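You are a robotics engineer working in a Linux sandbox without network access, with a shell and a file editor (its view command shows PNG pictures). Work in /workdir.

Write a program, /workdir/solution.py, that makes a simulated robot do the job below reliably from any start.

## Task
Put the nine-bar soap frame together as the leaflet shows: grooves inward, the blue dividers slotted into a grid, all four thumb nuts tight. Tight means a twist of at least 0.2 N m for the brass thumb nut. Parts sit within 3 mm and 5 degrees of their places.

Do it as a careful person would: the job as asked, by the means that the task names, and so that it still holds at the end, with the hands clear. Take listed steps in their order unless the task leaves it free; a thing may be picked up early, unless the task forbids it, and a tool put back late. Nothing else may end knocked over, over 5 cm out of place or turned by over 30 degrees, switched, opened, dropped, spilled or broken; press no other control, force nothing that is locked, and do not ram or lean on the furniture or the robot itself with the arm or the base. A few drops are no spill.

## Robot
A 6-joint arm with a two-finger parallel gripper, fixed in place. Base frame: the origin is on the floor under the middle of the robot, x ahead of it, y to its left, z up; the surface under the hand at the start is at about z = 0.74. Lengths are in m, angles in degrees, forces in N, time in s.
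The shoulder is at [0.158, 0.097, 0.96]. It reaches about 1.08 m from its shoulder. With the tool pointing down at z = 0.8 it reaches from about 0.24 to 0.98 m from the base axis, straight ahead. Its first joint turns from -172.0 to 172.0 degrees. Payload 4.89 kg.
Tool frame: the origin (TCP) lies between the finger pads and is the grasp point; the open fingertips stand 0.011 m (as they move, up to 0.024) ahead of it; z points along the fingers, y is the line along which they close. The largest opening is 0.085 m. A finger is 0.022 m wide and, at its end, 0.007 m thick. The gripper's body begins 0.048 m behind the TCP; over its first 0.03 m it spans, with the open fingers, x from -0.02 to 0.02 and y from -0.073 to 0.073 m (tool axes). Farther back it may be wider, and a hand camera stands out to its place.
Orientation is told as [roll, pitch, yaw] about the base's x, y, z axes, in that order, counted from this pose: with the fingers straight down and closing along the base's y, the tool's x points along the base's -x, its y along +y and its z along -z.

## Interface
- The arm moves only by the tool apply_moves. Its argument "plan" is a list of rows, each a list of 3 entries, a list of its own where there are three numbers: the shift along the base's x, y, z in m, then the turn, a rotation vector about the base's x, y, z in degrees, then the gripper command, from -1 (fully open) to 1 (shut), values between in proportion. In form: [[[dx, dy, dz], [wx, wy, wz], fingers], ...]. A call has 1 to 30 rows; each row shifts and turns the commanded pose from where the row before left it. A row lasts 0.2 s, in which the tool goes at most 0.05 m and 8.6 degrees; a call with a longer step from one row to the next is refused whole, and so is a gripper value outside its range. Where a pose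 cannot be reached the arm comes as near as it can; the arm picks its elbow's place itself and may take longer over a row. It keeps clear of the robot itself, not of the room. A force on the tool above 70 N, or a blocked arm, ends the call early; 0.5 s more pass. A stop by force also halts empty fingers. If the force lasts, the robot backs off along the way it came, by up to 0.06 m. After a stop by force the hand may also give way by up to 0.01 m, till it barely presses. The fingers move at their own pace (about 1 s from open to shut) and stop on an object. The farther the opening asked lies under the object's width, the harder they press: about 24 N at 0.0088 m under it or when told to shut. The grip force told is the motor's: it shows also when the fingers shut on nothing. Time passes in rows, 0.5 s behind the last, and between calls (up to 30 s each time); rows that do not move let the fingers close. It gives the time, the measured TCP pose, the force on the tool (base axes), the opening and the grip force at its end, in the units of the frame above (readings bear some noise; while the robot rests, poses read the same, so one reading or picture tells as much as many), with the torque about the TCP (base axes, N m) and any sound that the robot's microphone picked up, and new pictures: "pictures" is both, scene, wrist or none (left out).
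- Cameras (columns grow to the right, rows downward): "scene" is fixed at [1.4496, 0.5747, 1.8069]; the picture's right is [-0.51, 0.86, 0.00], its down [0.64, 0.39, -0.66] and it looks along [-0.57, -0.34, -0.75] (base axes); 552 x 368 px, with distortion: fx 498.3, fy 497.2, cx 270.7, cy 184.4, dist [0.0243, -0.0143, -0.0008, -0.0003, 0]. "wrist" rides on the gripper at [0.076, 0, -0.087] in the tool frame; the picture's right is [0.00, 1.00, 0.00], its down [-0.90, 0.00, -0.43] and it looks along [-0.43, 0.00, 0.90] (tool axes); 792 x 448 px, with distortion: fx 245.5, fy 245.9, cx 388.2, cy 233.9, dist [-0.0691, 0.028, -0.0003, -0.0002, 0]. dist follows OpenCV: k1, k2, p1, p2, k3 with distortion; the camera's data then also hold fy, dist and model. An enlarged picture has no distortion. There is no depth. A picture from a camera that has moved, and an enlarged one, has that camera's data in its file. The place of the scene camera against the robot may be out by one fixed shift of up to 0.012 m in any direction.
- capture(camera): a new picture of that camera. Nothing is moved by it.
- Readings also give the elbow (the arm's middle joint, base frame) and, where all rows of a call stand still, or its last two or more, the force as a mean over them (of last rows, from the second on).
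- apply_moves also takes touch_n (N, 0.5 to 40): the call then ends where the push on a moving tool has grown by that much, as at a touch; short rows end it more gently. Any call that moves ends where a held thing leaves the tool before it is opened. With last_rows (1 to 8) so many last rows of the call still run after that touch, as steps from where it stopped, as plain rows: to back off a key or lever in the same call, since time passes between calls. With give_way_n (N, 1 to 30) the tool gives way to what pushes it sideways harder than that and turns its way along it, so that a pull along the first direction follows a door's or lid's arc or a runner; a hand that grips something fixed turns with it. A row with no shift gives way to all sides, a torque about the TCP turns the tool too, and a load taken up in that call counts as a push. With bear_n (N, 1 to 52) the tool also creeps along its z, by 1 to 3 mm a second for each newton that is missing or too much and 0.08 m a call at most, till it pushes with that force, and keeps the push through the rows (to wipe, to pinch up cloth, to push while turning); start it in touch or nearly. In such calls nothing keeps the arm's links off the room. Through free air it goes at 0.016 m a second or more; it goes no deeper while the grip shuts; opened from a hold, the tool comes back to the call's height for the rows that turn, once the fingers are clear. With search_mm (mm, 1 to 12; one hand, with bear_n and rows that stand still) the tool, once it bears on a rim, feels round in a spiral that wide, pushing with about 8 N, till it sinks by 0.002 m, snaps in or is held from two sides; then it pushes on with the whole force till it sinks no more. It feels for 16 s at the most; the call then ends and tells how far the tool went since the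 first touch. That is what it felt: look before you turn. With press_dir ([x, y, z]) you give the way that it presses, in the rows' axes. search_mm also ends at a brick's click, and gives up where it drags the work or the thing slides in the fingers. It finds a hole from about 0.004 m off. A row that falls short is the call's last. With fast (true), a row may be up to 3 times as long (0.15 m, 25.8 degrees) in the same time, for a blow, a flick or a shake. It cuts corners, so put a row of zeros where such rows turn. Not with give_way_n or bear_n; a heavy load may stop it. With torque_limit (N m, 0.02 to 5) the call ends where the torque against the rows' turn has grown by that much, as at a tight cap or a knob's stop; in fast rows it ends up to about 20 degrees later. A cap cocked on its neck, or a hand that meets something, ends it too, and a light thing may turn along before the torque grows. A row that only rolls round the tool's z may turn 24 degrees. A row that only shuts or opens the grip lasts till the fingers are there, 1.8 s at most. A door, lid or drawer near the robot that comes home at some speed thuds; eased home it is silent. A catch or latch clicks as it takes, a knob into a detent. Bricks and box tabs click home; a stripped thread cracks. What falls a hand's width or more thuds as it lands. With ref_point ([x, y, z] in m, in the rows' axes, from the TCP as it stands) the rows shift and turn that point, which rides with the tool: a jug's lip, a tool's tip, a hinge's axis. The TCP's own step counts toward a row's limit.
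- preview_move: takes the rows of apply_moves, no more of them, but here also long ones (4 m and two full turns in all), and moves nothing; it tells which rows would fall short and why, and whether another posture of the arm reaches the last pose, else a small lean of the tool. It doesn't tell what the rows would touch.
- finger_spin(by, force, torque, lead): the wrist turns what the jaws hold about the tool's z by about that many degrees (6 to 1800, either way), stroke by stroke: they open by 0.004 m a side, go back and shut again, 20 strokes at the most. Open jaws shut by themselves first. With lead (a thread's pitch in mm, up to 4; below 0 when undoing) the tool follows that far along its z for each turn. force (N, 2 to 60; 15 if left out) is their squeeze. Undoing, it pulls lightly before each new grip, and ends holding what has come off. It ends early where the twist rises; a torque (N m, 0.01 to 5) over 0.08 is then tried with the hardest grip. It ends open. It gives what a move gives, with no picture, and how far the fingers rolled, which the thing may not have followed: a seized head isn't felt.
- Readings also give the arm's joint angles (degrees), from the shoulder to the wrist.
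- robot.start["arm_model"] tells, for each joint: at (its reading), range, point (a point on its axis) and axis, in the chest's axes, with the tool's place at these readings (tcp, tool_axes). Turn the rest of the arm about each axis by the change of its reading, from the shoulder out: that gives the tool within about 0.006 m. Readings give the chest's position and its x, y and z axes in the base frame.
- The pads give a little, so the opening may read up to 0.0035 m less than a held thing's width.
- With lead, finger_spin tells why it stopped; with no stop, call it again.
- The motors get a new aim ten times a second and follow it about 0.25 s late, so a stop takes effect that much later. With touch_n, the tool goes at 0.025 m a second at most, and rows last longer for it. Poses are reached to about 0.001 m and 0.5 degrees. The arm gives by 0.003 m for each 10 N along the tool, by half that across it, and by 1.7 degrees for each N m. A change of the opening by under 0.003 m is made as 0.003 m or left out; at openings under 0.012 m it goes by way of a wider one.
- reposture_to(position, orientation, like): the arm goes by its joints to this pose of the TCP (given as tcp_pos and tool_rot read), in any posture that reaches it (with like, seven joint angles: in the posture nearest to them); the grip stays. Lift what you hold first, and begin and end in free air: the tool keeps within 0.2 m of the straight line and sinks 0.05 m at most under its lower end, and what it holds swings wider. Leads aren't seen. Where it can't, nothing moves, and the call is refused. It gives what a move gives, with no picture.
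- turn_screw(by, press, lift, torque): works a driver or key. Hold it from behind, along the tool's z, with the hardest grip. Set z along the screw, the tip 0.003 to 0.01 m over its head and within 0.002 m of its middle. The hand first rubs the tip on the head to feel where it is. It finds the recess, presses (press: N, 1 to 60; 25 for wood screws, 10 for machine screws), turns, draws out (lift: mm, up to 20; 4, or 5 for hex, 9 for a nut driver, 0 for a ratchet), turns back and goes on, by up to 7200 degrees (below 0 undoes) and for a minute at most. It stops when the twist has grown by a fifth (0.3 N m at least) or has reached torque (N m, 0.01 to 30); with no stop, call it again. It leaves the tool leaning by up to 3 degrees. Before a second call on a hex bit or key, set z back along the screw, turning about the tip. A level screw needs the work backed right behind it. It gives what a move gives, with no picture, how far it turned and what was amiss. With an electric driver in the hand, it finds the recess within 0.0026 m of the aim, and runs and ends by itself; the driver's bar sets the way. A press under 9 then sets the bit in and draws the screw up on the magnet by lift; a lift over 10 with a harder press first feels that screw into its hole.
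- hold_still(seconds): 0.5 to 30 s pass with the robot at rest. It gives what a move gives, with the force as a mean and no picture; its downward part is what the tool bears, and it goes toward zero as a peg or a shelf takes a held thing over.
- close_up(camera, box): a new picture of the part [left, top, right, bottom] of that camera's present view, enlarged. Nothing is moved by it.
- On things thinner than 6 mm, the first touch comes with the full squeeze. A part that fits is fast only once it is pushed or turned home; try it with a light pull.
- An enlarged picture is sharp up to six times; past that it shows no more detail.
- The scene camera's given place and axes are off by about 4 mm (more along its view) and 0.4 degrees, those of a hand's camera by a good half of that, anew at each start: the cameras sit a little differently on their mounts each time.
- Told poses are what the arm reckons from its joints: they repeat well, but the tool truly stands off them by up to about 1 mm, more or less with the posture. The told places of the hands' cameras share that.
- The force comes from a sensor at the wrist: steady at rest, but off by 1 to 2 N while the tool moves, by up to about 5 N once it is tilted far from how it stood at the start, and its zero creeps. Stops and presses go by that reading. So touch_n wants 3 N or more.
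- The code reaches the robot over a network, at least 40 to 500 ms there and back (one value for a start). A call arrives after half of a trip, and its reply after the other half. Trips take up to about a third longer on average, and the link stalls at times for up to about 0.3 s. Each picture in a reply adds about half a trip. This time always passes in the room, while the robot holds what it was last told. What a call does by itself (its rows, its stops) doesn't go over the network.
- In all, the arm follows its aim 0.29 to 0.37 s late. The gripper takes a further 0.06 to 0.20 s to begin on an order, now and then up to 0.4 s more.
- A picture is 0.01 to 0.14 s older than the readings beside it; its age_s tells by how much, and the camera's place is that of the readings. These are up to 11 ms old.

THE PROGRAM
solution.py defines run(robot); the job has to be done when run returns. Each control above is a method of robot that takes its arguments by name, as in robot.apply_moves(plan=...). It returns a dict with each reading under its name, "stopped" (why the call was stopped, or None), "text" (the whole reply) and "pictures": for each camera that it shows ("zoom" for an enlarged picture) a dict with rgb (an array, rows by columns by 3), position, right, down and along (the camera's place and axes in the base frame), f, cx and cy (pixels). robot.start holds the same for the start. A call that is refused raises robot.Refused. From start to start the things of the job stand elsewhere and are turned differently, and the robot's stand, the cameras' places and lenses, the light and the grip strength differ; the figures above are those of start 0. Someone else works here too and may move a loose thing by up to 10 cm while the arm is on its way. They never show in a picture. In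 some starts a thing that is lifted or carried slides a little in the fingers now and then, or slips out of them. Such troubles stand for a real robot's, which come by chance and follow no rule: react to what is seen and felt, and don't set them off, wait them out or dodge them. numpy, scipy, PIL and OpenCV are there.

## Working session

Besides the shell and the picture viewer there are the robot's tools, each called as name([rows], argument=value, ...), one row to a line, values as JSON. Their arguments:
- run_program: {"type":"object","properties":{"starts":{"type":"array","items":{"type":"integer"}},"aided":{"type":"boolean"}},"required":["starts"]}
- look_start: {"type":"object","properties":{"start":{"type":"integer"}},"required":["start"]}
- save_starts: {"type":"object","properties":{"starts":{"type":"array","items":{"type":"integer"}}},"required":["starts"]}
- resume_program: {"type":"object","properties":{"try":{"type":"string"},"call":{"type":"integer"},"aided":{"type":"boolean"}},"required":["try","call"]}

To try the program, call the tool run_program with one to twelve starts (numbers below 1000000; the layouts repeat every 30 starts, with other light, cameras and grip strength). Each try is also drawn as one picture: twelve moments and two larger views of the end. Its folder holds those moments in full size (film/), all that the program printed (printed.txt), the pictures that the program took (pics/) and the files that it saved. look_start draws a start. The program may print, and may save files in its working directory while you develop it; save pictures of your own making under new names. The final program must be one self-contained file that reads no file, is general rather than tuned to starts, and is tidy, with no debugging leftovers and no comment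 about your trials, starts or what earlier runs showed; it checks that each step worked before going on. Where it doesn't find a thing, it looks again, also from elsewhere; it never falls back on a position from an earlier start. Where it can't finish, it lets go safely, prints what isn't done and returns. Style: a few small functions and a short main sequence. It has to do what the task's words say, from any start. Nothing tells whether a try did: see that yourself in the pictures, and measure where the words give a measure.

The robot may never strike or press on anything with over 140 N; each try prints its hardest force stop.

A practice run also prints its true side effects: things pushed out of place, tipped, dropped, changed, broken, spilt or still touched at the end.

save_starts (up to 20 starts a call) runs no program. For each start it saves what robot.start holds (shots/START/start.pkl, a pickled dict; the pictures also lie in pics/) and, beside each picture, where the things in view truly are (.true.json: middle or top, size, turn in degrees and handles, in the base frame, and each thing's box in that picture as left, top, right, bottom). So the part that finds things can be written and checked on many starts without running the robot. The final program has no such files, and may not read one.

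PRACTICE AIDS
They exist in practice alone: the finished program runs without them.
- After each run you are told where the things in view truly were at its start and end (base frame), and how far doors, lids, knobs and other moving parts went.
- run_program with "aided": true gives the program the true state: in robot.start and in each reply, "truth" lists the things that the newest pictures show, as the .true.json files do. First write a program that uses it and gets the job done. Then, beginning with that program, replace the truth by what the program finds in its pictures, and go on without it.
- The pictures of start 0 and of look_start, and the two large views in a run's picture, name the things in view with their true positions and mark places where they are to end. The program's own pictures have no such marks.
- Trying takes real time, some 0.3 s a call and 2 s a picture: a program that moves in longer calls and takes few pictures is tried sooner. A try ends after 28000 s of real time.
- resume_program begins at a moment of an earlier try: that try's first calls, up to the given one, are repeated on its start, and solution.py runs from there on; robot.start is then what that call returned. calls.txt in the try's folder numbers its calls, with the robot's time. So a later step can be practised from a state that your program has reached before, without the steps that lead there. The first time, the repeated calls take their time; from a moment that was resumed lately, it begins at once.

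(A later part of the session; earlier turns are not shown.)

```bash
cd /workdir/dev; cp -r /workdir/dev /tmp/dev_bak_ctx11; wc -l p[0-9]*.py; cat p1_geom.py p2_shapes.py
```

```text
  131 p1_geom.py
  159 p2_shapes.py
  227 p3_vision.py
  170 p3b_fallen.py
  165 p4_arm.py
   43 p5_cam.py
  226 p6_plan.py
  317 p7_bench.py
  489 p8_job.py
 1927 total
"""Assembles the nine-bar soap frame: long walls, end walls, dividers, thumb nuts.

Every part is found by fitting its known edges to camera pictures. Poses are 4x4 matrices in the
robot's base frame; a part's own frame lies in the middle of its top face, x along its length and
y toward its grooves.
"""
import re
from collections import Counter
from dataclasses import dataclass
from functools import lru_cache
from itertools import product

import cv2
import numpy as np
from scipy.ndimage import gaussian_filter1d, map_coordinates
from scipy.optimize import least_squares
from scipy.spatial import cKDTree
from scipy.spatial.transform import Rotation

MM = 0.001
TABLE_Z = 0.74
UP = np.array([0.0, 0.0, 1.0])


# ---------------------------------------------------------------- poses

def pose(position=(0, 0, 0), turn=(0, 0, 0)):
    """The pose with this position and this rotation vector in degrees."""
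    matrix = np.eye(4)
    matrix[:3, :3] = Rotation.from_rotvec(turn, degrees=True).as_matrix()
    matrix[:3, 3] = position
    return matrix


def level(x, y, z, yaw=0.0):
    return pose((x, y, z), (0, 0, yaw))


def moved(matrix, shift, turn=(0, 0, 0)):
    """The pose shifted, and turned about its own origin, along the base's axes."""
    return pose(place_of(matrix) + shift, turn) @ pose(-place_of(matrix)) @ matrix


def place_of(matrix):
    return matrix[:3, 3]


def turn_of(matrix):
    return Rotation.from_matrix(matrix[:3, :3]).as_rotvec(degrees=True)


def yaw_of(matrix):
    return np.degrees(np.arctan2(matrix[1, 0], matrix[0, 0]))


def tilt_of(matrix):
    return np.degrees(np.arccos(np.clip(abs(matrix[2, 2]), 0, 1)))


def is_level(matrix):
    return matrix[2, 2] > 0 and tilt_of(matrix) < 0.3


def carry(matrix, points):
    return np.asarray(points) @ matrix[:3, :3].T + matrix[:3, 3]


def inverse(matrix):
    return np.linalg.inv(matrix)


def unit(vectors):
    return vectors / (np.linalg.norm(vectors, axis=-1, keepdims=True) + 1e-12)


def dot(a, b):
    return np.sum(a * b, axis=-1)


def through(corners, step):
    """Points, at most a step apart, along the line through the corners."""
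    corners = np.asarray(corners, float)
    return np.vstack([np.linspace(a, b, int(np.linalg.norm(b - a) / step) + 2) for a, b in zip(corners, corners[1:])])


def compass(count):
    """Level directions, evenly all round."""
    angles = np.linspace(0, 2 * np.pi, count, endpoint=False)
    return np.stack([np.cos(angles), np.sin(angles), 0 * angles], axis=1)


def wrapped(angle, period=360.0):
    return (angle + period / 2) % period - period / 2


@dataclass
class Box:
    """A solid block: the pose of its middle and its half sizes."""
    pose: np.ndarray
    half: np.ndarray

    def distance(self, points):
        beyond = np.abs(carry(inverse(self.pose), points)) - self.half
        return np.linalg.norm(np.maximum(beyond, 0), axis=-1) + np.minimum(beyond.max(axis=-1), 0)

    def surface(self, step=3 * MM):
        """A grid of points on all its faces."""
        ticks = [np.linspace(-half, half, int(2 * half / step) + 2) for half in self.half]
        faces = [np.meshgrid(*ticks[:axis], ticks[axis][[0, -1]], *ticks[axis + 1:]) for axis in range(3)]
        return carry(self.pose, np.vstack([np.stack(face, axis=-1).reshape(-1, 3) for face in faces]))

    def turned(self, turn):
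        """The same block with its axes named anew, after this turn."""
        return Box(self.pose @ pose(turn=turn), np.abs(Rotation.from_rotvec(turn, degrees=True).inv().apply(self.half)))

    def hides(self, eye, points):
        """Which of the points lie behind the block, seen from the eye."""
        back = inverse(self.pose)
        start = carry(back, eye)
        ray = carry(back, points) - start + 1e-12
        ends = np.stack([(-self.half - start) / ray, (self.half - start) / ray])
        enter, leave = ends.min(axis=0).max(axis=-1), ends.max(axis=0).min(axis=-1)
        return (enter < leave) & (leave > 0) & (enter < 1 - 4 * MM / np.linalg.norm(ray, axis=-1))


def block(frame, xs, ys, zs):
    """The block that spans these ranges, in mm, along the axes of the frame."""
    spans = np.array([xs, ys, zs]) * MM
    return Box(frame @ pose(spans.mean(axis=1)), np.abs(spans[:, 1] - spans[:, 0]) / 2)


# ---------------------------------------------------------------- the parts of the kit (mm)

STUDS = [(x, y) for x in (-131, 131) for y in (-88, 88)]
STUD_HEIGHT, THREAD, PITCH = 62, 6.5, 1.0
TIGHT, TIGHT_ENOUGH = 0.35, 0.21  # N m: the twist aimed at, and the least that will do
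TURNED_UP = 0.45  # A face that looks upward by this much is lit well enough to stand out.
BRIGHT, DARK = (0.33, 0.34, 0.33), (-0.33, -0.34, -0.33)
PALE_BLUE, BLUE = (-0.25, 0.25, 1.0), (-1.0, 0.0, 1.0)
BRASS, WOOD, PINK = (0.8, 0.5, -1.0), (1.0, 0.0, -1.0), (1.0, -2.0, 1.0)


def edge(a, b, rounding=0.0, face=UP):
    """Sample rows [point, direction, outward, face normal, rounding] of the edge from a to b.

    The face lies to the left of the edge, seen along its normal from outside.
    """
    a, b = np.array(a, float), np.array(b, float)
    count = max(4, int(np.linalg.norm(b - a) / 3))
    along = unit(b - a)
    points = a + np.linspace(0, 1, count + 2)[1:-1, None] * (b - a)
    rest = np.concatenate([along, np.cross(along, face), face, [rounding * MM]])
    return np.hstack([points * MM, np.tile(rest, (count, 1))])


def outline(corners, rounding=0.0):
    """The edges of a top face with these corners, given anticlockwise."""
    return np.vstack([edge((*a, 0), (*b, 0), rounding) for a, b in zip(corners, corners[1:] + corners[:1])])


def circle(centre, radius, count, rounding=0.0, hole=False, face=UP):
    spokes = compass(count)
    outward = -spokes if hole else spokes
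    return np.hstack([(centre + radius * spokes) * MM, np.cross(face, outward), outward,
                      np.tile([*face, rounding * MM], (count, 1))])


def strip_top(left, right, left_rounding, right_rounding):
    """The edges of a stretch of a divider's top between two chamfered ends."""
    return np.vstack([edge((left + 2, -1.5, 0), (right - 2, -1.5, 0), 0.2),
                      edge((right - 2, 1.5, 0), (left + 2, 1.5, 0), 0.2),
                      edge((right, -1.5, 0), (right, 1.5, 0), right_rounding),
                      edge((left, 1.5, 0), (left, -1.5, 0), left_rounding)])


def rectangle(left, right, width):
    return [(left, -width / 2), (right, -width / 2), (right, width / 2), (left, width / 2)]


def grooved(length, width, grooves):
    """The corners of a wall's top, with grooves (middle, width, depth) in its +y side."""
    corners = rectangle(-length / 2, length / 2, width)
    for middle, wide, deep in sorted(grooves + [(-m, w, d) for m, w, d in grooves], reverse=True):
        corners[-1:-1] = [(middle + wide / 2, width / 2), (middle + wide / 2, width / 2 - deep),
                          (middle - wide / 2, width / 2 - deep), (middle - wide / 2, width / 2)]
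    return corners


def edges_at(face, edges):
    """The edge samples of a top face, moved to a face with this pose."""
    return np.hstack([carry(face, edges[:, :3]), *(edges[:, k:k + 3] @ face[:3, :3].T for k in (3, 6, 9)), edges[:, 12:]])


def sides(length, width, height, slots=(), turn=90):
    """The edges of both broad faces. Slots are cut from the top, or with a turn of -90 from the bottom."""
    face = pose((0, 0, -height * MM / 2), (turn, 0, 0)) @ pose((0, 0, width * MM / 2))
    edges = outline(grooved(length, height, list(slots)), 0.3)
    return np.vstack([edges_at(level(0, 0, 0, yaw) @ face, edges) for yaw in (0, 180)])


def nut_face(boss):
    """The rim and the bore of a thumb nut, from a side on which its middle stands out by this much."""
    return np.vstack([circle((0, 0, -boss), 12.7, 48, 1.4), circle((0, 0, 0), 3.3, 24, hole=True)])


@dataclass(eq=False)
class Shape:
    """A kind of part.

    Each of its colours weighs the channels so that it may be brighter than what borders it. rest is the
    height of its top as it waits on the table, and entry how far it goes down from first meeting the frame.
    """
    name: str
    size: tuple
    colours: tuple
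    edges: np.ndarray
    rest: float
    seats: list = ()
    entry: float = 0.0


def opposite_seats(x, y, z, yaw):
    return [level(0, 0, 0, side) @ level(x * MM, y * MM, z * MM, yaw) for side in (0, 180)]


BASE = Shape("frame base", (290, 200, 16), (DARK,),
             np.vstack([outline(rectangle(-145, 145, 200), 1.0),
                        *(circle((x, y, STUD_HEIGHT), 2.0, 16, hole=True) for x, y in STUDS)]), 16)
LONG_WALL = Shape("long wall", (290, 20, 50), (BRIGHT,),
                  np.vstack([outline(grooved(290, 20, [(112.5, 16.5, 5), (35, 4.6, 4)]), 0.4),
                             *(circle((x, 0, 0), 3.75, 16, hole=True) for x in (-131, 131)), sides(290, 20, 50)]),
                  50, opposite_seats(0, -88, 50, 0), 62)
END_WALL = Shape("end wall", (164, 15, 50), (BRIGHT,),
                 np.vstack([outline(grooved(164, 15, [(26, 4.6, 4)]), 0.4), sides(164, 15, 50)]),
                 50, opposite_seats(112.5, 0, 50, 90), 50)
LONG_DIVIDER = Shape("long divider", (216, 3, 64), (PALE_BLUE, BLUE),
                     np.vstack([strip_top(-108, -37.3, 3, 2.2), strip_top(-32.7, 32.7, 2.2, 2.2),
                                strip_top(37.3, 108, 2.2, 3), sides(216, 3, 64, [(35, 4.6, 32)])]),
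                     72, opposite_seats(0, -26, 64, 0), 50)
SHORT_DIVIDER = Shape("short divider", (162, 3, 64), (PALE_BLUE, BLUE),
                      np.vstack([strip_top(-81, 81, 3, 3), sides(162, 3, 64, [(26, 4.6, 32)], -90)]),
                      72, opposite_seats(35, 0, 64, 90), 64)
NUT = Shape("thumb nut", (26, 26, 16), (BRASS, BRIGHT),
            np.vstack([nut_face(0), edges_at(pose((0, 0, -16 * MM), (0, 180, 0)), nut_face(6))]),
            16, [level(x * MM, y * MM, 66 * MM) for x, y in STUDS], 12)
LEAFLET_FOOT = Shape("leaflet's foot", (420, 2, 2), (BRIGHT,), edge((-210, 0, 0), (210, 0, 0)), 0)
LEAFLET = Shape("leaflet", (500, 297, 2), (), None, 0)
HOLDER_FLOOR = Shape("holder's floor", (140, 132, 8), (WOOD,), outline(rectangle(-70, 70, 132), 0.4), 8)
HOLDER_RAIL = Shape("holder's rail", (16, 132, 24), (), None, 24)
LEAFLET_SLOPE, SOAP_HEIGHT = 63, 60

WALLS, DIVIDERS = (LONG_WALL, END_WALL), (LONG_DIVIDER, SHORT_DIVIDER)
KIT = (*WALLS, *DIVIDERS, NUT)


@dataclass(eq=False)
class Part:
    """A thing of the kit.

    While it is held, grip is its pose in the tool's frame, width what it measures between the fingers, and home
    the pose it was taken from; square tells whether it stood level in them. Once fitted, seat is its pose on the base.
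    """
    shape: Shape
    pose: np.ndarray
    grip: np.ndarray = None
    width: float = 0.0
    home: np.ndarray = None
    square: bool = False
    seat: np.ndarray = None
    tight: bool = False

    def box(self):
        length, width, height = self.shape.size
        return block(self.pose, (-length / 2, length / 2), (-width / 2, width / 2), (-height, 0))

    def middle(self):
        return place_of(self.box().pose)

    def shows_a_face(self):
        return (self.shape.edges[:, 9:12] @ self.pose[2, :3]).max() > (0.99 if self.shape is NUT else TURNED_UP)

    def flipped(self, turn):
        """The part as it would be, turned about its middle."""
        middle = pose((0, 0, -self.shape.size[2] * MM / 2))
        return Part(self.shape, self.pose @ middle @ pose(turn=turn) @ inverse(middle))

    def corners(self, margin, heights=(0,)):
        """The corners of its top face, widened by the margin, at these heights over it (mm)."""
        xs, ys = ((-size / 2 - margin, size / 2 + margin) for size in self.shape.size[:2])
        return carry(self.pose, np.array(list(product(xs, ys, heights))) * MM)
```

```bash
cd /workdir/dev; cat p3_vision.py
```

```text
# ---------------------------------------------------------------- fitting edges to pictures

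class View:
    """A picture with its camera; mount is the correction of the camera's told pose."""

    def __init__(self, picture, mount=None, blockers=()):
        self.image = np.asarray(picture["rgb"], np.float32)
        self.told = np.eye(4)
        self.told[:3, :3] = Rotation.from_matrix(
            np.column_stack([picture[axis] for axis in ("right", "down", "along")])).as_matrix()
        self.told[:3, 3] = picture["position"]
        self.mount = np.eye(4) if mount is None else mount
        self.focal = np.array([picture["f"], picture.get("fy", picture["f"])])
        self.centre = np.array([picture["cx"], picture["cy"]]) - 0.5
        self.lens = picture.get("dist", np.zeros(5))
        self.blockers = list(blockers)

    @property
    def pose(self):
        return self.told @ self.mount

    def pixels(self, points):
        local = carry(inverse(self.pose), points)
        depth = np.maximum(local[..., 2], 1e-3)
        x, y = np.clip(local[..., 0] / depth, -3, 3), np.clip(local[..., 1] / depth, -3, 3)
        k1, k2, p1, p2, k3 = self.lens
        r2 = x * x + y * y
        inner = np.minimum(r2, 3.5)
        gain = 1 + inner * (k1 + inner * (k2 + inner * k3))
        bent = np.stack([x * gain + 2 * p1 * x * y + p2 * (r2 + 2 * x * x),
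                         y * gain + 2 * p2 * x * y + p1 * (r2 + 2 * y * y)], axis=-1)
        return self.centre + self.focal * bent

    def shows(self, points, others=()):
        pixels = self.pixels(points)
        shown = np.all((pixels > 3) & (pixels < np.array(self.image.shape[1::-1]) - 4), axis=-1)
        for box in [*self.blockers, *others]:
            shown &= ~box.hides(place_of(self.pose), points)
        return shown


def seen_edges(view, part, others):
    """The edge samples of the part's upper faces in this view: points in its frame, pixels, and pixels per m outward."""
    edges = part.shape.edges[part.shape.edges[:, 9:12] @ part.pose[2, :3] > TURNED_UP]
    points, along, outward, face, rounding = np.split(edges, [3, 6, 9, 12], axis=1)
    ray = unit(carry(inverse(part.pose), place_of(view.pose)) - points)
    across = unit(np.cross(along, ray))
    flank = dot(ray, outward) > 0
    points = points - rounding * (outward + face) + rounding * np.where(flank[:, None], unit(outward + face), across)
    placed = carry(part.pose, points)
    keep = view.shows(placed, others) & (dot(ray, face) > 0.15) & ~(flank & (rounding[:, 0] > 0.9 * MM))
    pixels = view.pixels(placed)
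    tangent = unit(view.pixels(carry(part.pose, points + 0.1 * MM * along)) - pixels)
    step = (view.pixels(carry(part.pose, points + 0.1 * MM * across)) - pixels) / (0.1 * MM)
    step -= dot(step, tangent)[:, None] * tangent
    return points[keep], pixels[keep], step[keep]


def edge_profiles(view, colour, pixels, normals, offsets):
    """How steeply the colour falls at these offsets, in pixels, across each edge sample."""
    grey = view.image @ np.float32(colour)
    line = pixels[:, None] + offsets[:, None] * normals[:, None]
    aside = normals[:, None, ::-1] * (1, -1)
    values = np.mean([map_coordinates(grey, (line + k * aside).T[::-1], order=1, mode="nearest").T
                      for k in (-1, 0, 1)], axis=0)
    return -2 * gaussian_filter1d(values, 1.6, axis=1, order=1, mode="nearest")


def find_edges(view, part, others, reach):
    """Where the picture has the part's edges, searched within reach (m) of where they should be."""
    points, pixels, step = seen_edges(view, part, others)
    if len(points) == 0:
        return points, pixels, step, np.zeros(0)
    normals, span = unit(step), np.maximum(np.linalg.norm(step, axis=1) * reach, 1.5)[:, None]
    offsets = np.arange(-np.ceil(span.max()) - 1, np.ceil(span.max()) + 1.1, 0.5)
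    fall = np.max([edge_profiles(view, colour, pixels, normals, offsets) for colour in part.shape.colours], axis=0)
    left, middle, right = fall[:, :-2], fall[:, 1:-1], fall[:, 2:]
    peaks = (middle >= left) & (middle > right) & (np.abs(offsets[1:-1]) <= span)
    merit = np.where(peaks, np.sqrt(np.maximum(middle, 0)) * (1 - 0.6 * (offsets[1:-1] / span) ** 2), 0)
    rows, best = np.arange(len(points)), merit.argmax(axis=1)
    left, middle, right = left[rows, best], middle[rows, best], right[rows, best]
    offset = offsets[best + 1] + 0.25 * (left - right) / np.minimum(left - 2 * middle + right, -1e-6)
    trust = np.where(merit[rows, best] > 0, np.clip((middle - 1.5) / 5, 0, 1), 0)
    return points, pixels + np.clip(offset, -span[:, 0], span[:, 0])[:, None] * normals, step, trust


def nudge(change):
    """The small pose given as three shifts in mm and three turns in degrees."""
    return pose(change[:3] * MM, change[3:])


def change_of(matrix):
    return np.concatenate([place_of(matrix) / MM, turn_of(matrix)])


def edge_equations(view, part, others, reach):
    """Misfits in mm, their weights, and their slopes for a nudge of the part and of the camera."""
    points, found, step, trust = find_edges(view, part, others, reach)
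    placed, gauge = carry(part.pose, points), step / (dot(step, step)[:, None] * MM)
    pixels = view.pixels(placed)
    misfit = dot(found - pixels, gauge)
    slope = np.stack([dot(view.pixels(placed + 0.01 * MM * axis) - pixels, gauge) / 0.01 for axis in np.eye(3)], axis=1)
    slopes = []
    for frame in (part.pose, view.pose):
        local = slope @ frame[:3, :3]
        slopes.append(np.hstack([local, np.radians(np.cross(carry(inverse(frame), placed) / MM, local))]))
    pixel_size = np.linalg.norm(gauge, axis=1)
    limit = np.maximum(reach / MM, 1.2 * pixel_size)
    weight = trust * np.maximum(1 - (misfit / limit) ** 2, 0) ** 2
    return misfit, weight, 1 / (0.3 ** 2 + pixel_size ** 2), slopes[0], -slopes[1]


def all_equations(views, parts, others, reach):
    for view, part in product(views, parts):
        hiding = [*others, *(other.box() for other in parts if other is not part)]
        yield part, edge_equations(view, part, hiding, reach)


def match_of(views, parts, others=()):
    """The shares of the lengthwise and of the crosswise edges, as far as in view, that the views bear out."""
    hits, crosswise = [], []
    for _, (_, weight, _, slopes, _) in all_equations(views, parts, others, 1.3 * MM):
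        hits.extend(weight > 0.2)
        crosswise.extend(np.abs(slopes[:, 0]) > 0.4)
    hits, crosswise = np.array(hits, bool), np.array(crosswise, bool)
    return np.array([hits[group].mean() for group in (~crosswise, crosswise) if group.sum() >= 4] or [0.0])


def fit(views, parts, spread, reach=2 * MM, others=(), about=None, calibrate=False):
    """Moves the parts, as one rigid body, onto their edges in the views.

    spread tells how far (mm and degrees, about these axes or else the first part's) they may lie from their
    present pose. With calibrate the camera's mount is fitted too. Returns how well they match in the end.
    """
    start = axes = parts[0].pose if about is None else about
    mount = views[0].mount
    prior = 1 / np.concatenate([spread, [3, 3, 3, 0.4, 0.4, 0.4] if calibrate else [1e-4] * 6]) ** 2
    for now in np.geomspace(reach, 0.5 * MM, 6)[[0, 0, 1, 2, 3, 4, 5]]:
        normal = np.diag(prior)
        pull = -prior * np.concatenate([change_of(inverse(start) @ axes),
                                        change_of(inverse(mount) @ views[0].mount)])
        for part, (misfit, weight, sharpness, of_part, of_camera) in all_equations(views, parts, others, now):
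            slopes = np.hstack([of_part @ adjoint(inverse(part.pose) @ axes), of_camera])
            normal += slopes.T @ (slopes * (weight * sharpness)[:, None])
            pull += slopes.T @ (misfit * weight * sharpness)
        change = np.linalg.solve(normal, pull)
        motion = axes @ nudge(change[:6]) @ inverse(axes)
        axes = motion @ axes
        for part in parts:
            part.pose = motion @ part.pose
        for view in views if calibrate else ():
            view.mount = view.mount @ nudge(change[6:])
    return match_of(views, parts, others)


def adjoint(matrix):
    """Tells a nudge about one frame as a nudge about another; matrix is the first seen from the second."""
    rotation = matrix[:3, :3]
    lever = np.radians(np.cross(place_of(matrix) / MM, rotation.T).T)
    return np.block([[rotation, lever], [np.zeros((3, 3)), rotation]])


# ---------------------------------------------------------------- searching pictures for a part

def grid_about(centre, half, step, z):
    offsets = np.arange(-round(half / step), round(half / step) + 1) * step
    xs, ys = np.meshgrid(centre[0] + offsets, centre[1] + offsets)
    return np.stack([xs, ys, np.full_like(xs, z)], axis=-1)


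def from_above(view, points):
    """The view's colours at a grid of points."""
    pixels = view.pixels(points).astype(np.float32)
    shrink = np.linalg.norm(np.diff(pixels[len(pixels) // 2], axis=0), axis=1)[len(pixels) // 2]
    image = cv2.GaussianBlur(view.image, (0, 0), max(0.4 * shrink, 0.3))
    return cv2.remap(image, pixels[..., 0], pixels[..., 1], cv2.INTER_LINEAR)


def edge_field(views, colour, points, others):
    """For a level grid of points: the direction in which the colour falls there, up to length 1."""
    total, count = 0, 0
    for view in views:
        grey = cv2.GaussianBlur(from_above(view, points) @ np.float32(colour), (0, 0), 0.8)
        fall = -np.stack(np.gradient(grey)[::-1], axis=-1)
        shown = view.shows(points, others)[..., None]
        total = total + shown * fall / (np.linalg.norm(fall, axis=-1, keepdims=True) + 4)
        count = count + shown
    return np.float32(total / np.maximum(count, 1))


def edge_stencil(edges, yaw, step):
    """A two-channel kernel that averages an edge field along these edges, turned by yaw."""
    edges, turn = edges[(edges[:, 2] == 0) & (edges[:, 11] == 1)], level(0, 0, 0, yaw)[:2, :2]
    spots, outward = edges[:, :2] @ turn.T / step, edges[:, 6:8] @ turn.T
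    half = np.ceil(np.abs(spots).max(axis=0)).astype(int) + 1
    stencil = np.zeros((2 * half[1] + 1, 2 * half[0] + 1, 2), np.float32)
    low = np.floor(spots).astype(int)
    for corner in product((0, 1), repeat=2):
        share = np.prod(1 - np.abs(spots - low - corner), axis=1, keepdims=True)
        np.add.at(stencil, tuple((low + corner + half).T[::-1]), share * outward / len(edges))
    return stencil


def search(views, shape, centre, half, step, z=None, others=(), yaws=None, most=6):
    """The likeliest level poses of a shape within half (m) of the centre, as (score, Part), best first."""
    z = TABLE_Z + shape.rest * MM if z is None else z
    radius = shape.size[0] * MM / 2
    points = grid_about(centre, half + radius, step, z)
    field = edge_field(views, shape.colours[0], points, others)
    if yaws is None:
        yaws = [0.0] if shape is NUT else np.arange(0, 180, np.degrees(1.5 * step / radius))
    best, best_yaw = np.full(points.shape[:2], -1.0), np.zeros(points.shape[:2])
    for yaw in yaws:
        stencil = edge_stencil(shape.edges, yaw, step)
        score = sum(cv2.filter2D(field[..., k], -1, stencil[..., k], borderType=cv2.BORDER_CONSTANT) for k in (0, 1))
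        best_yaw[score > best] = yaw
        best = np.maximum(best, score)
    best[np.abs(points[..., :2] - centre[:2]).max(axis=-1) > half] = -1
    found = []
    while len(found) < most and best.max() > 0:
        spot = np.unravel_index(best.argmax(), best.shape)
        part = Part(shape, level(*points[spot], best_yaw[spot]))
        found.append((best[spot], part))
        best[part.box().distance(points) < 12 * MM] = -1
    return found
```

```bash
cd /workdir/dev; cat p3b_fallen.py p4_arm.py p5_cam.py
```

```text
# ---------------------------------------------------------------- parts that lie any way

def poses_from(places, axes):
    poses = np.tile(np.eye(4), (len(places), 1, 1))
    poses[:, :3, :3], poses[:, :3, 3] = axes, places
    return poses


def contrast(views, shape, poses, every=4):
    """For each of the poses: how clearly the views show the upper faces of the shape there, from -1 to 1."""
    points, outward, face = (shape.edges[::every, k:k + 3] @ poses[:, :3, :3].transpose(0, 2, 1) for k in (0, 6, 9))
    upper, total = face[..., 2] > TURNED_UP, 0
    for view in views:
        grey = view.image @ np.float32(shape.colours[0])
        inner, outer = (map_coordinates(grey, view.pixels(poses[:, None, :3, 3] + points + step * outward).T[::-1],
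                                        order=1, mode="nearest").T for step in (-1.5 * MM, 1.5 * MM))
        total = total + (inner - outer) / (np.abs(inner - outer) + 15)
    return np.sum(total * upper, axis=1) / np.maximum(upper.sum(axis=1), 1) / len(views)


def line_in_space(views, view, line):
    """The pose of a straight edge that one view shows as if it lay level: where the other views agree most."""
    eye, ends = place_of(view.pose), carry(line.pose, [(-0.06, 0, 0), (0.06, 0, 0)])
    heights = np.array([(z - rise, z + rise) for z in np.arange(TABLE_Z, TABLE_Z + 0.125, 4 * MM)
                        for rise in np.arange(-0.03, 0.031, 3 * MM)])
    ends = eye + (ends - eye) * ((heights - eye[2]) / (ends[:, 2] - eye[2]))[..., None]
    along = unit(ends[:, 1] - ends[:, 0])
    inward = unit(np.cross(UP, along))
    poses = poses_from(ends.mean(axis=1), np.stack([along, inward, np.cross(along, inward)], axis=-1))
    return poses[contrast(views, line.shape, poses, 2).argmax()]


def wall_at_line(views, shape, line):
    """The contrast of the wall that has one of its long upper edges on this line, and that wall."""
    _, width, height = np.multiply(shape.size, MM)
    corners = np.array(list(product([0], (-width / 2, width / 2), (-height, 0))))
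    poses = []
    for roll in (pose(turn=(angle, 0, 0)) for angle in range(-150, 151, 6) if not 0 < abs(angle) < 30):
        corner = max(carry(roll, corners), key=lambda corner: corner[2] - 2 * corner[1])
        poses += [line @ pose((shift, 0, 0) - corner) @ roll for shift in np.arange(-0.06, 0.061, 3 * MM)]
    scores = contrast(views, shape, np.array(poses))
    return scores.max(), Part(shape, poses[scores.argmax()])


def walls_by_lines(views, shape, centre, half, known):
    """Guesses at a wall, from the long straight edges that no known thing explains."""
    length = 0.8 * shape.size[0]
    line = Shape("edge", (length, 2, 2), shape.colours, edge((-length / 2, 0, 0), (length / 2, 0, 0)), 0)
    masks, guesses = [Box(box.pose, box.half + 2 * MM) for box in map(Part.box, known)], []
    for view in views:
        for _, seen in search([view], line, centre, half, 2 * MM, others=masks, yaws=np.arange(0, 360, 1.5), most=10):
            guesses.append(wall_at_line(views, shape, line_in_space(views, view, seen)))
    return [part for _, part in sorted(guesses, key=lambda guess: -guess[0])[:10]]


def tints_in(view, shape, known):
    """The pixels that clearly have a nut's or a divider's colour, those that may, and those of no known such thing."""
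    image = cv2.GaussianBlur(view.image, (0, 0), 1) * view.image.mean() / np.median(view.image, axis=(0, 1))
    yellow, red = image @ np.float32([-1, 2, -1]), image @ np.float32([1, 0, -1])
    explained = np.zeros(red.shape, np.uint8)
    for part in known:
        if part.shape is LEAFLET or part.shape.colours == shape.colours:
            corners = view.pixels(part.corners(2.5, (2.5, -2.5 - part.shape.size[2])))
            cv2.fillConvexPoly(explained, cv2.convexHull(np.int32(corners)), 1)
    if shape is NUT:
        return np.minimum(yellow, red) > 25, (red > 22) & (yellow > 0.16 * red), explained == 0
    blue = -red > 0.05 * image.sum(axis=-1) + 8
    return blue, blue, cv2.erode(1 - explained, np.ones((3, 3))) > 0


def tinted_spot(views, tints, centre, half, least):
    """The point, at any height, where the views show the most of the tint, if over the least share; or None."""
    best = None
    for z in np.arange(TABLE_Z + 0.002, TABLE_Z + 0.12, 8 * MM):
        points = grid_about(centre, half, 3 * MM, z)
        seen = [cv2.remap(np.float32(clear & unknown), np.float32(view.pixels(points)), None, cv2.INTER_NEAREST)
                for view, (clear, _, unknown) in zip(views, tints)]
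        share = cv2.blur(np.mean(seen, axis=0), (9, 9))
        if share.max() > least:
            best, least = points[np.unravel_index(share.argmax(), share.shape)], share.max()
    return best


def by_outline(views, shape, centre, half, known):
    """The nut or divider whose outline, in all the views, fits an unexplained patch of its colour, and the misfit."""
    tints = [tints_in(view, shape, known) for view in views]
    if (spot := tinted_spot(views, tints, centre, half, 0.15)) is None:
        return None, np.inf
    fan, reaches = compass(24)[:, :2].T, {}
    for view, (_, tinted, unknown) in zip(views, tints):
        patches = cv2.connectedComponents(np.uint8(tinted))[1].T * unknown.T
        if len(pixels := np.argwhere(patches)):
            nearest = pixels[np.linalg.norm(pixels - view.pixels(spot), axis=1).argmin()]
            reaches[view] = (np.argwhere(patches == patches[tuple(nearest)]) @ fan).max(axis=0)
    top = pose((0, 0, shape.size[2] * MM / 2))
    hull = Part(shape, top).corners(0, (0, -shape.size[2])) if shape in DIVIDERS else np.vstack(
        [circle((0, 0, z), radius, 24)[:, :3] for z, radius in ((7.5, 13), (-1.5, 13), (-8, 6))])

    def misfit(change):
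        points = carry(pose(spot + change[:3] * MM, change[3:]), hull)
        return np.concatenate([(view.pixels(points) @ fan).max(axis=0) - reach for view, reach in reaches.items()])

    starts = [change_of(level(0, 0, 0, yaw) @ pose(turn=(roll, 0, 0)))
              for yaw in range(-180, 180, 60) for roll in (25, 80, 140)]
    best = min((least_squares(misfit, start, loss="cauchy", f_scale=2, max_nfev=60) for start in starts),
               key=lambda found: found.cost)
    note('outline', round(best.cost), best.x)  #DBG
    return Part(shape, pose(spot + best.x[:3] * MM, best.x[3:]) @ top), best.cost


def fit_freely(views, part, others):
    """Fits a part that lies any way, and scores the fit.

    How a standing divider leans can't be told from its narrow top. What counts with a divider are its ends and slots.
    """
    on_edge = part.shape in DIVIDERS and abs(part.pose[2, 1]) < TURNED_UP
    match = fit(views, [part], (5, 5, 5, 0.01 if on_edge else 8, 4, 4), 5 * MM, others)
    return (match[-1] if part.shape in DIVIDERS else match.min()) + contrast(views, part.shape, part.pose[None], 1)[0]


def stray_bar(views, shape, centre, half, known):
    """A wall or divider that lies any way, or None. A divider's outline counts for more than its top alone."""
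    guesses = [(0, part) for _, part in search(views, shape, centre, half, 2 * MM, most=4)]
    if shape in WALLS:
        guesses += [(0, part) for part in walls_by_lines(views, shape, centre, half, known)]
    elif outlined := by_outline(views, shape, centre, half, known)[0]:
        guesses += [(0.15, outlined.flipped((roll, 0, 0))) for roll in (0, 180)]
    boxes, best, least = [part.box() for part in known], None, 1.2
    for bonus, part in guesses:
        score, points = bonus + fit_freely(views, part, boxes), part.box().surface(8 * MM)
        is_free = all(box.distance(points).min() > -6 * MM and part.box().distance(place_of(box.pose)) > 0
                      for box in boxes)
        if score > least and is_free and points[:, 2].min() > TABLE_Z - 10 * MM:
            best, least = part, score
    note('stray', shape.name, round(least, 2), best and (best.middle(), turn_of(best.pose)))  #DBG
    return best


def stray_nut(views, centre, half, known, surely):
    """A thumb nut that lies any way, or None. Its upper face tells which way up it is; on its side, its outline."""
    outlined, misfit = by_outline(views, NUT, centre, half, known)
    if not outlined:
        return None
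    for start in (pose(outlined.middle() + 8 * MM * UP), outlined.pose):
        ways = [Part(NUT, start), Part(NUT, start @ pose((0, 0, -10 * MM), (0, 180, 0)))]
        matches = [fit(views, [way], (5, 5, 5, 0.01, 0.01, 0.01), 5 * MM, [part.box() for part in known]).mean()
                   for way in ways]
        note('stray nut', np.array(matches))  #DBG
        if max(matches) > 0.75:
            return ways[np.argmax(matches)]
    return None if surely and misfit > 450 else outlined


def stray_part(views, shape, centre, half, known, surely=False):
    if shape is NUT:
        return stray_nut(views, centre, half, known, surely)
    return stray_bar(views, shape, centre, half, known)


def come_to_rest(part):
    """Sets a part that was found to lie nearly flat on the table or on the base exactly so."""
    points, middle = part.corners(0, (0, -part.shape.size[2])), part.middle()
    axis = np.abs(part.pose[2, :3]).argmax()
    turn = np.degrees(np.cross(part.pose[:3, axis] * np.sign(part.pose[2, axis]), UP))
    for floor in (TABLE_Z, TABLE_Z + BASE.rest * MM):
        motion = pose((*middle[:2], floor + part.shape.size[axis] * MM / 2), turn) @ pose(-middle)
        if np.linalg.norm(carry(motion, points) - points, axis=1).max() < 3.5 * MM:
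            part.pose = motion @ part.pose


# ---------------------------------------------------------------- the arm

POINTING_DOWN = pose(turn=(0, 180, 0))
UPPER_ARM, FOREARM, WRIST_ASIDE, WRIST_AHEAD, HAND_LENGTH = 0.425, 0.392, 0.134, 0.1, 0.242
LINK_RADIUS, ROLL_RANGE = 0.042, 169
NUT_Z, CLEAR_Z, LOW_LOOK_Z, OVER_LEAFLET_Z = 0.765, 0.845, 0.9, 1.08
FELL_SHORT = "it fell short"


def hand_down(position, yaw, lean=(0, 0, 0)):
    """The tool's pose with the fingers down, leant by a rotation vector and then turned by yaw."""
    return level(*position, yaw) @ pose(turn=lean) @ POINTING_DOWN


def yaw_and_lean(tool):
    lean = unit(np.cross(-UP, tool[:3, 2])) * tilt_of(tool)
    yaw = yaw_of(pose(turn=-lean) @ tool @ POINTING_DOWN)
    return yaw, carry(level(0, 0, 0, -yaw), lean)


@dataclass
class Posture:
    """How the arm stands for a pose of the tool."""
    slack: float
    swing: float
    roll: float
    links: np.ndarray

    def is_possible(self):
        return 5 * MM < self.slack < 0.62 and abs(self.swing) < 165 and abs(self.roll) < ROLL_RANGE


class Arm:
    """Moves the robot and keeps its last readings."""

    def __init__(self, robot):
        self.robot, self.reply = robot, robot.start
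        self.shoulder = np.add(robot.start["chest position"], robot.start["arm_model"]["point"][0])
        self.aim, self.opening = self.tool, 0.03

    @property
    def tool(self):
        turn = Rotation.from_euler("xyz", self.reply["tool_rot"], degrees=True).as_rotvec(degrees=True)
        return pose(self.reply["tcp_pos"], turn) @ POINTING_DOWN

    @property
    def width(self):
        return self.reply["grip_width"]

    def posture(self, tool):
        """The reach left over, the first and last joint's angles, and points along the forearm and wrist."""
        ahead, fingers = tool[:3, 2], tool[:3, 1]
        centre = place_of(tool) - HAND_LENGTH * ahead
        x, y, _ = centre - self.shoulder
        swing = np.arctan2(y, x) - np.arcsin(min(WRIST_ASIDE / np.hypot(x, y), 1))
        aside = np.array([-np.sin(swing), np.cos(swing), 0])
        outward = unit(np.cross(ahead, aside))
        knee = centre - WRIST_AHEAD * outward
        hinge = knee - WRIST_ASIDE * aside
        span = np.linalg.norm(hinge - self.shoulder)
        line = (hinge - self.shoulder) / span
        foot = (span ** 2 + UPPER_ARM ** 2 - FOREARM ** 2) / (2 * span)
        elbow = self.shoulder + foot * line + np.sqrt(max(UPPER_ARM ** 2 - foot ** 2, 0)) * np.cross(line, aside)
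        roll = np.arctan2(fingers @ outward, fingers @ np.cross(outward, ahead))
        links = through([elbow, hinge, knee - 0.15 * aside, knee, centre, centre + 0.14 * ahead], 0.02)
        return Posture(UPPER_ARM + FOREARM - span, np.degrees(swing), np.degrees(roll), links)

    def drawn_in(self, tool, slack=10 * MM):
        """The pose, drawn toward the shoulder till the arm has this much reach left over."""
        while self.posture(tool).slack < slack:
            tool = moved(tool, 2 * MM * unit((self.shoulder - place_of(tool)) * (1, 1, 0)))
        return tool

    def within_reach(self, tool):
        """The pose, drawn in and turned as far as the arm needs."""
        tool = self.drawn_in(tool)
        roll = self.posture(tool).roll
        return tool @ pose(turn=(0, 0, np.clip(roll, -ROLL_RANGE, ROLL_RANGE) - roll))

    def path(self, start, goal, step=0.04):
        """Poses along a line, as straight as the arm reaches; the hand turns the way that its last joint allows."""
        ends = []
        for tool in (start, goal):
            (yaw, lean), posture = yaw_and_lean(tool), self.posture(tool)
            free_yaw = posture.swing - posture.roll
            ends.append(np.array([*place_of(tool), free_yaw + wrapped(yaw - free_yaw), *lean]))
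        change = ends[1] - ends[0]
        count = max(np.linalg.norm(change[:3]) / step, (abs(change[3]) + np.linalg.norm(change[4:])) / 8)
        between = [hand_down(v[:3], v[3], v[4:]) for v in np.linspace(*ends, int(count) + 2)[1:-1]]
        return [*(self.drawn_in(tool, 2 * MM) for tool in between), goal]

    def follow(self, poses, openings=None, **options):
        """Goes through the poses, with these openings of the fingers. Returns why it stopped early, or None."""
        rows = []
        for goal, self.opening in zip(poses, openings or len(poses) * [self.opening]):
            shift, turn = place_of(goal) - place_of(self.aim), turn_of(goal @ inverse(self.aim))
            count = int(max(np.linalg.norm(shift) / 0.049, np.linalg.norm(turn) / 8.5)) + 1
            shift, turn = np.round(shift / count, 4), np.round(turn / count, 2)
            rows += count * [[shift.tolist(), turn.tolist(), float(np.clip(1 - self.opening / 0.0425, -1, 1))]]
            self.aim = moved(self.aim, count * shift, count * turn)
        for first in range(0, len(rows), 30):
            self.reply = self.robot.apply_moves(plan=rows[first:first + 30], **options)
            if self.reply["stopped"]:
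                self.aim = self.tool
                return self.reply["stopped"]
        return None

    def move(self, *goals, step=0.04, **options):
        """Goes from goal to goal. Returns why it did not get to the last, or None."""
        poses = [self.aim]
        for goal in goals:
            poses += self.path(poses[-1], goal, step)
        stopped = self.follow(poses[1:] + 2 * poses[-1:], **options)
        off = change_of(inverse(self.aim) @ self.tool)
        if np.linalg.norm(off[:3]) > 4 or np.linalg.norm(off[3:]) > 2:
            self.aim, stopped = self.tool, stopped or FELL_SHORT
            note('SHORT', off)  #DBG
        return stopped

    def settle(self, goal, tolerance=(0.2, 0.2, 1.0, 0.11, 0.11, 0.11)):
        """Brings the tool to the goal within the tolerance (mm and degrees, in its own axes).

        The motors make no step under 1 mm or half a degree, and so each move ends a little off, by
        chance. An axis that is off is stepped away and back till it lands well; the others stay put.
        """
        self.move(goal)
        for attempt in range(24):
            off = change_of(inverse(goal) @ self.tool)
            wrong = np.abs(off) > np.multiply(tolerance, 1 + attempt / 24)
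            if not wrong.any():
                break
            aim = self.aim @ nudge(-0.3 * off * wrong)
            away = aim @ nudge(np.multiply(wrong, (2, 2, -2, 1.1, 1.1, 1.1)) * (1 + attempt * 0.13 % 0.5))
            self.follow([moved(away, 4 * MM * wrong[4] * UP), aim, aim, aim])
        note('settle', attempt, off)  #DBG

    def set_opening(self, opening):
        self.opening = opening
        return self.follow([self.aim])

    def rise_to(self, height, step=0.04):
        """Goes up to this height: straight, as far as the arm reaches."""
        way = max(height - self.aim[2, 3], 0)
        rises = [*np.linspace(0, way, int(way / step) + 2)[1:], way, way]
        self.follow([self.within_reach(moved(self.aim, rise * UP)) for rise in rises])

    def press(self, force, **options):
        """Pushes along the fingers with this force. Returns how far the tool sank."""
        start = self.tool[2, 3]
        first = self.tool  #DBG
        self.follow(20 * [self.aim], bear_n=force, **options)
        self.aim = self.tool
        note('press', change_of(inverse(first) @ self.tool), self.reply['ft_force'], self.reply['stopped'], self.reply['text'].split('chest axes')[-1][55:])  #DBG
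        return start - self.tool[2, 3]

    def spin(self, degrees, torque):
        """Screws on what stands between the fingers. Returns the twist at which it stopped, in N m, or 0."""
        self.reply = self.robot.finger_spin(by=degrees, force=50, torque=torque, lead=PITCH)
        self.aim, self.opening = self.tool, self.width
        note('spin', self.reply['fingers rolled'], self.reply['strokes'], self.reply['stopped'], self.reply['tcp_pos'], self.reply['tool_rot'], self.width)  #DBG
        why = self.reply["stopped"] or ""
        slipped_at = re.search(r"([\d.]+) N m", why)
        return torque if "torque asked" in why else float(slipped_at[1]) if slipped_at else 0.0


# ---------------------------------------------------------------- the hand's camera

class Eye:
    """The camera on the hand, with the correction of its mount."""

    def __init__(self, arm):
        self.arm, self.mount = arm, np.eye(4)
        self.picture = arm.robot.start["pictures"]["wrist"]
        self.seat = inverse(arm.tool) @ View(self.picture).told

    def tool_in(self, view):
        return view.told @ inverse(self.seat)

    def look(self, points=None):
        """An enlarged picture of these points, or of all that lies ahead of the fingers."""
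        height, width = self.picture["rgb"].shape[:2]
        box = np.array([0, 0, width, 0.8 * height])
        if points is not None:
            plain = View(self.picture, self.mount)
            plain.told = self.arm.tool @ self.seat
            pixels = plain.pixels(points)
            low, high = np.clip([pixels.min(axis=0) - 12, pixels.max(axis=0) + 12], box[:2], box[2:])
            size = np.maximum(high - low, (width / 6, height / 6))
            corner = np.clip((low + high - size) / 2, 0, (width, height) - size)
            box = np.concatenate([corner, corner + size])
        reply = self.arm.robot.close_up(camera="wrist", box=[int(v) for v in box])
        view = View(reply["pictures"]["zoom"], self.mount)
        # The camera's told place is not quite in step with the tool's; what counts is the tool's.
        view.told = moved(view.told, place_of(self.arm.tool) - place_of(self.tool_in(view)))
        view.blockers = hand_blocks(self.tool_in(view), self.arm.width)
        return view


def hand_blocks(tool, opening):
    """Blocks that cover the gripper."""
    gap, tip = opening / MM / 2, 25
    blocks = [block(tool, (-24, 24), (-75, 75), (-75, -45))]
    for side in (-1, 1):
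        blocks += [block(tool, (-13, 13), (side * (gap - 1), side * (gap + 11)), (-20, tip)),
                   block(tool, (-21, 21), (side * min(gap - 1, 12), side * (gap + 42)), (-45, -14))]
    return blocks
```

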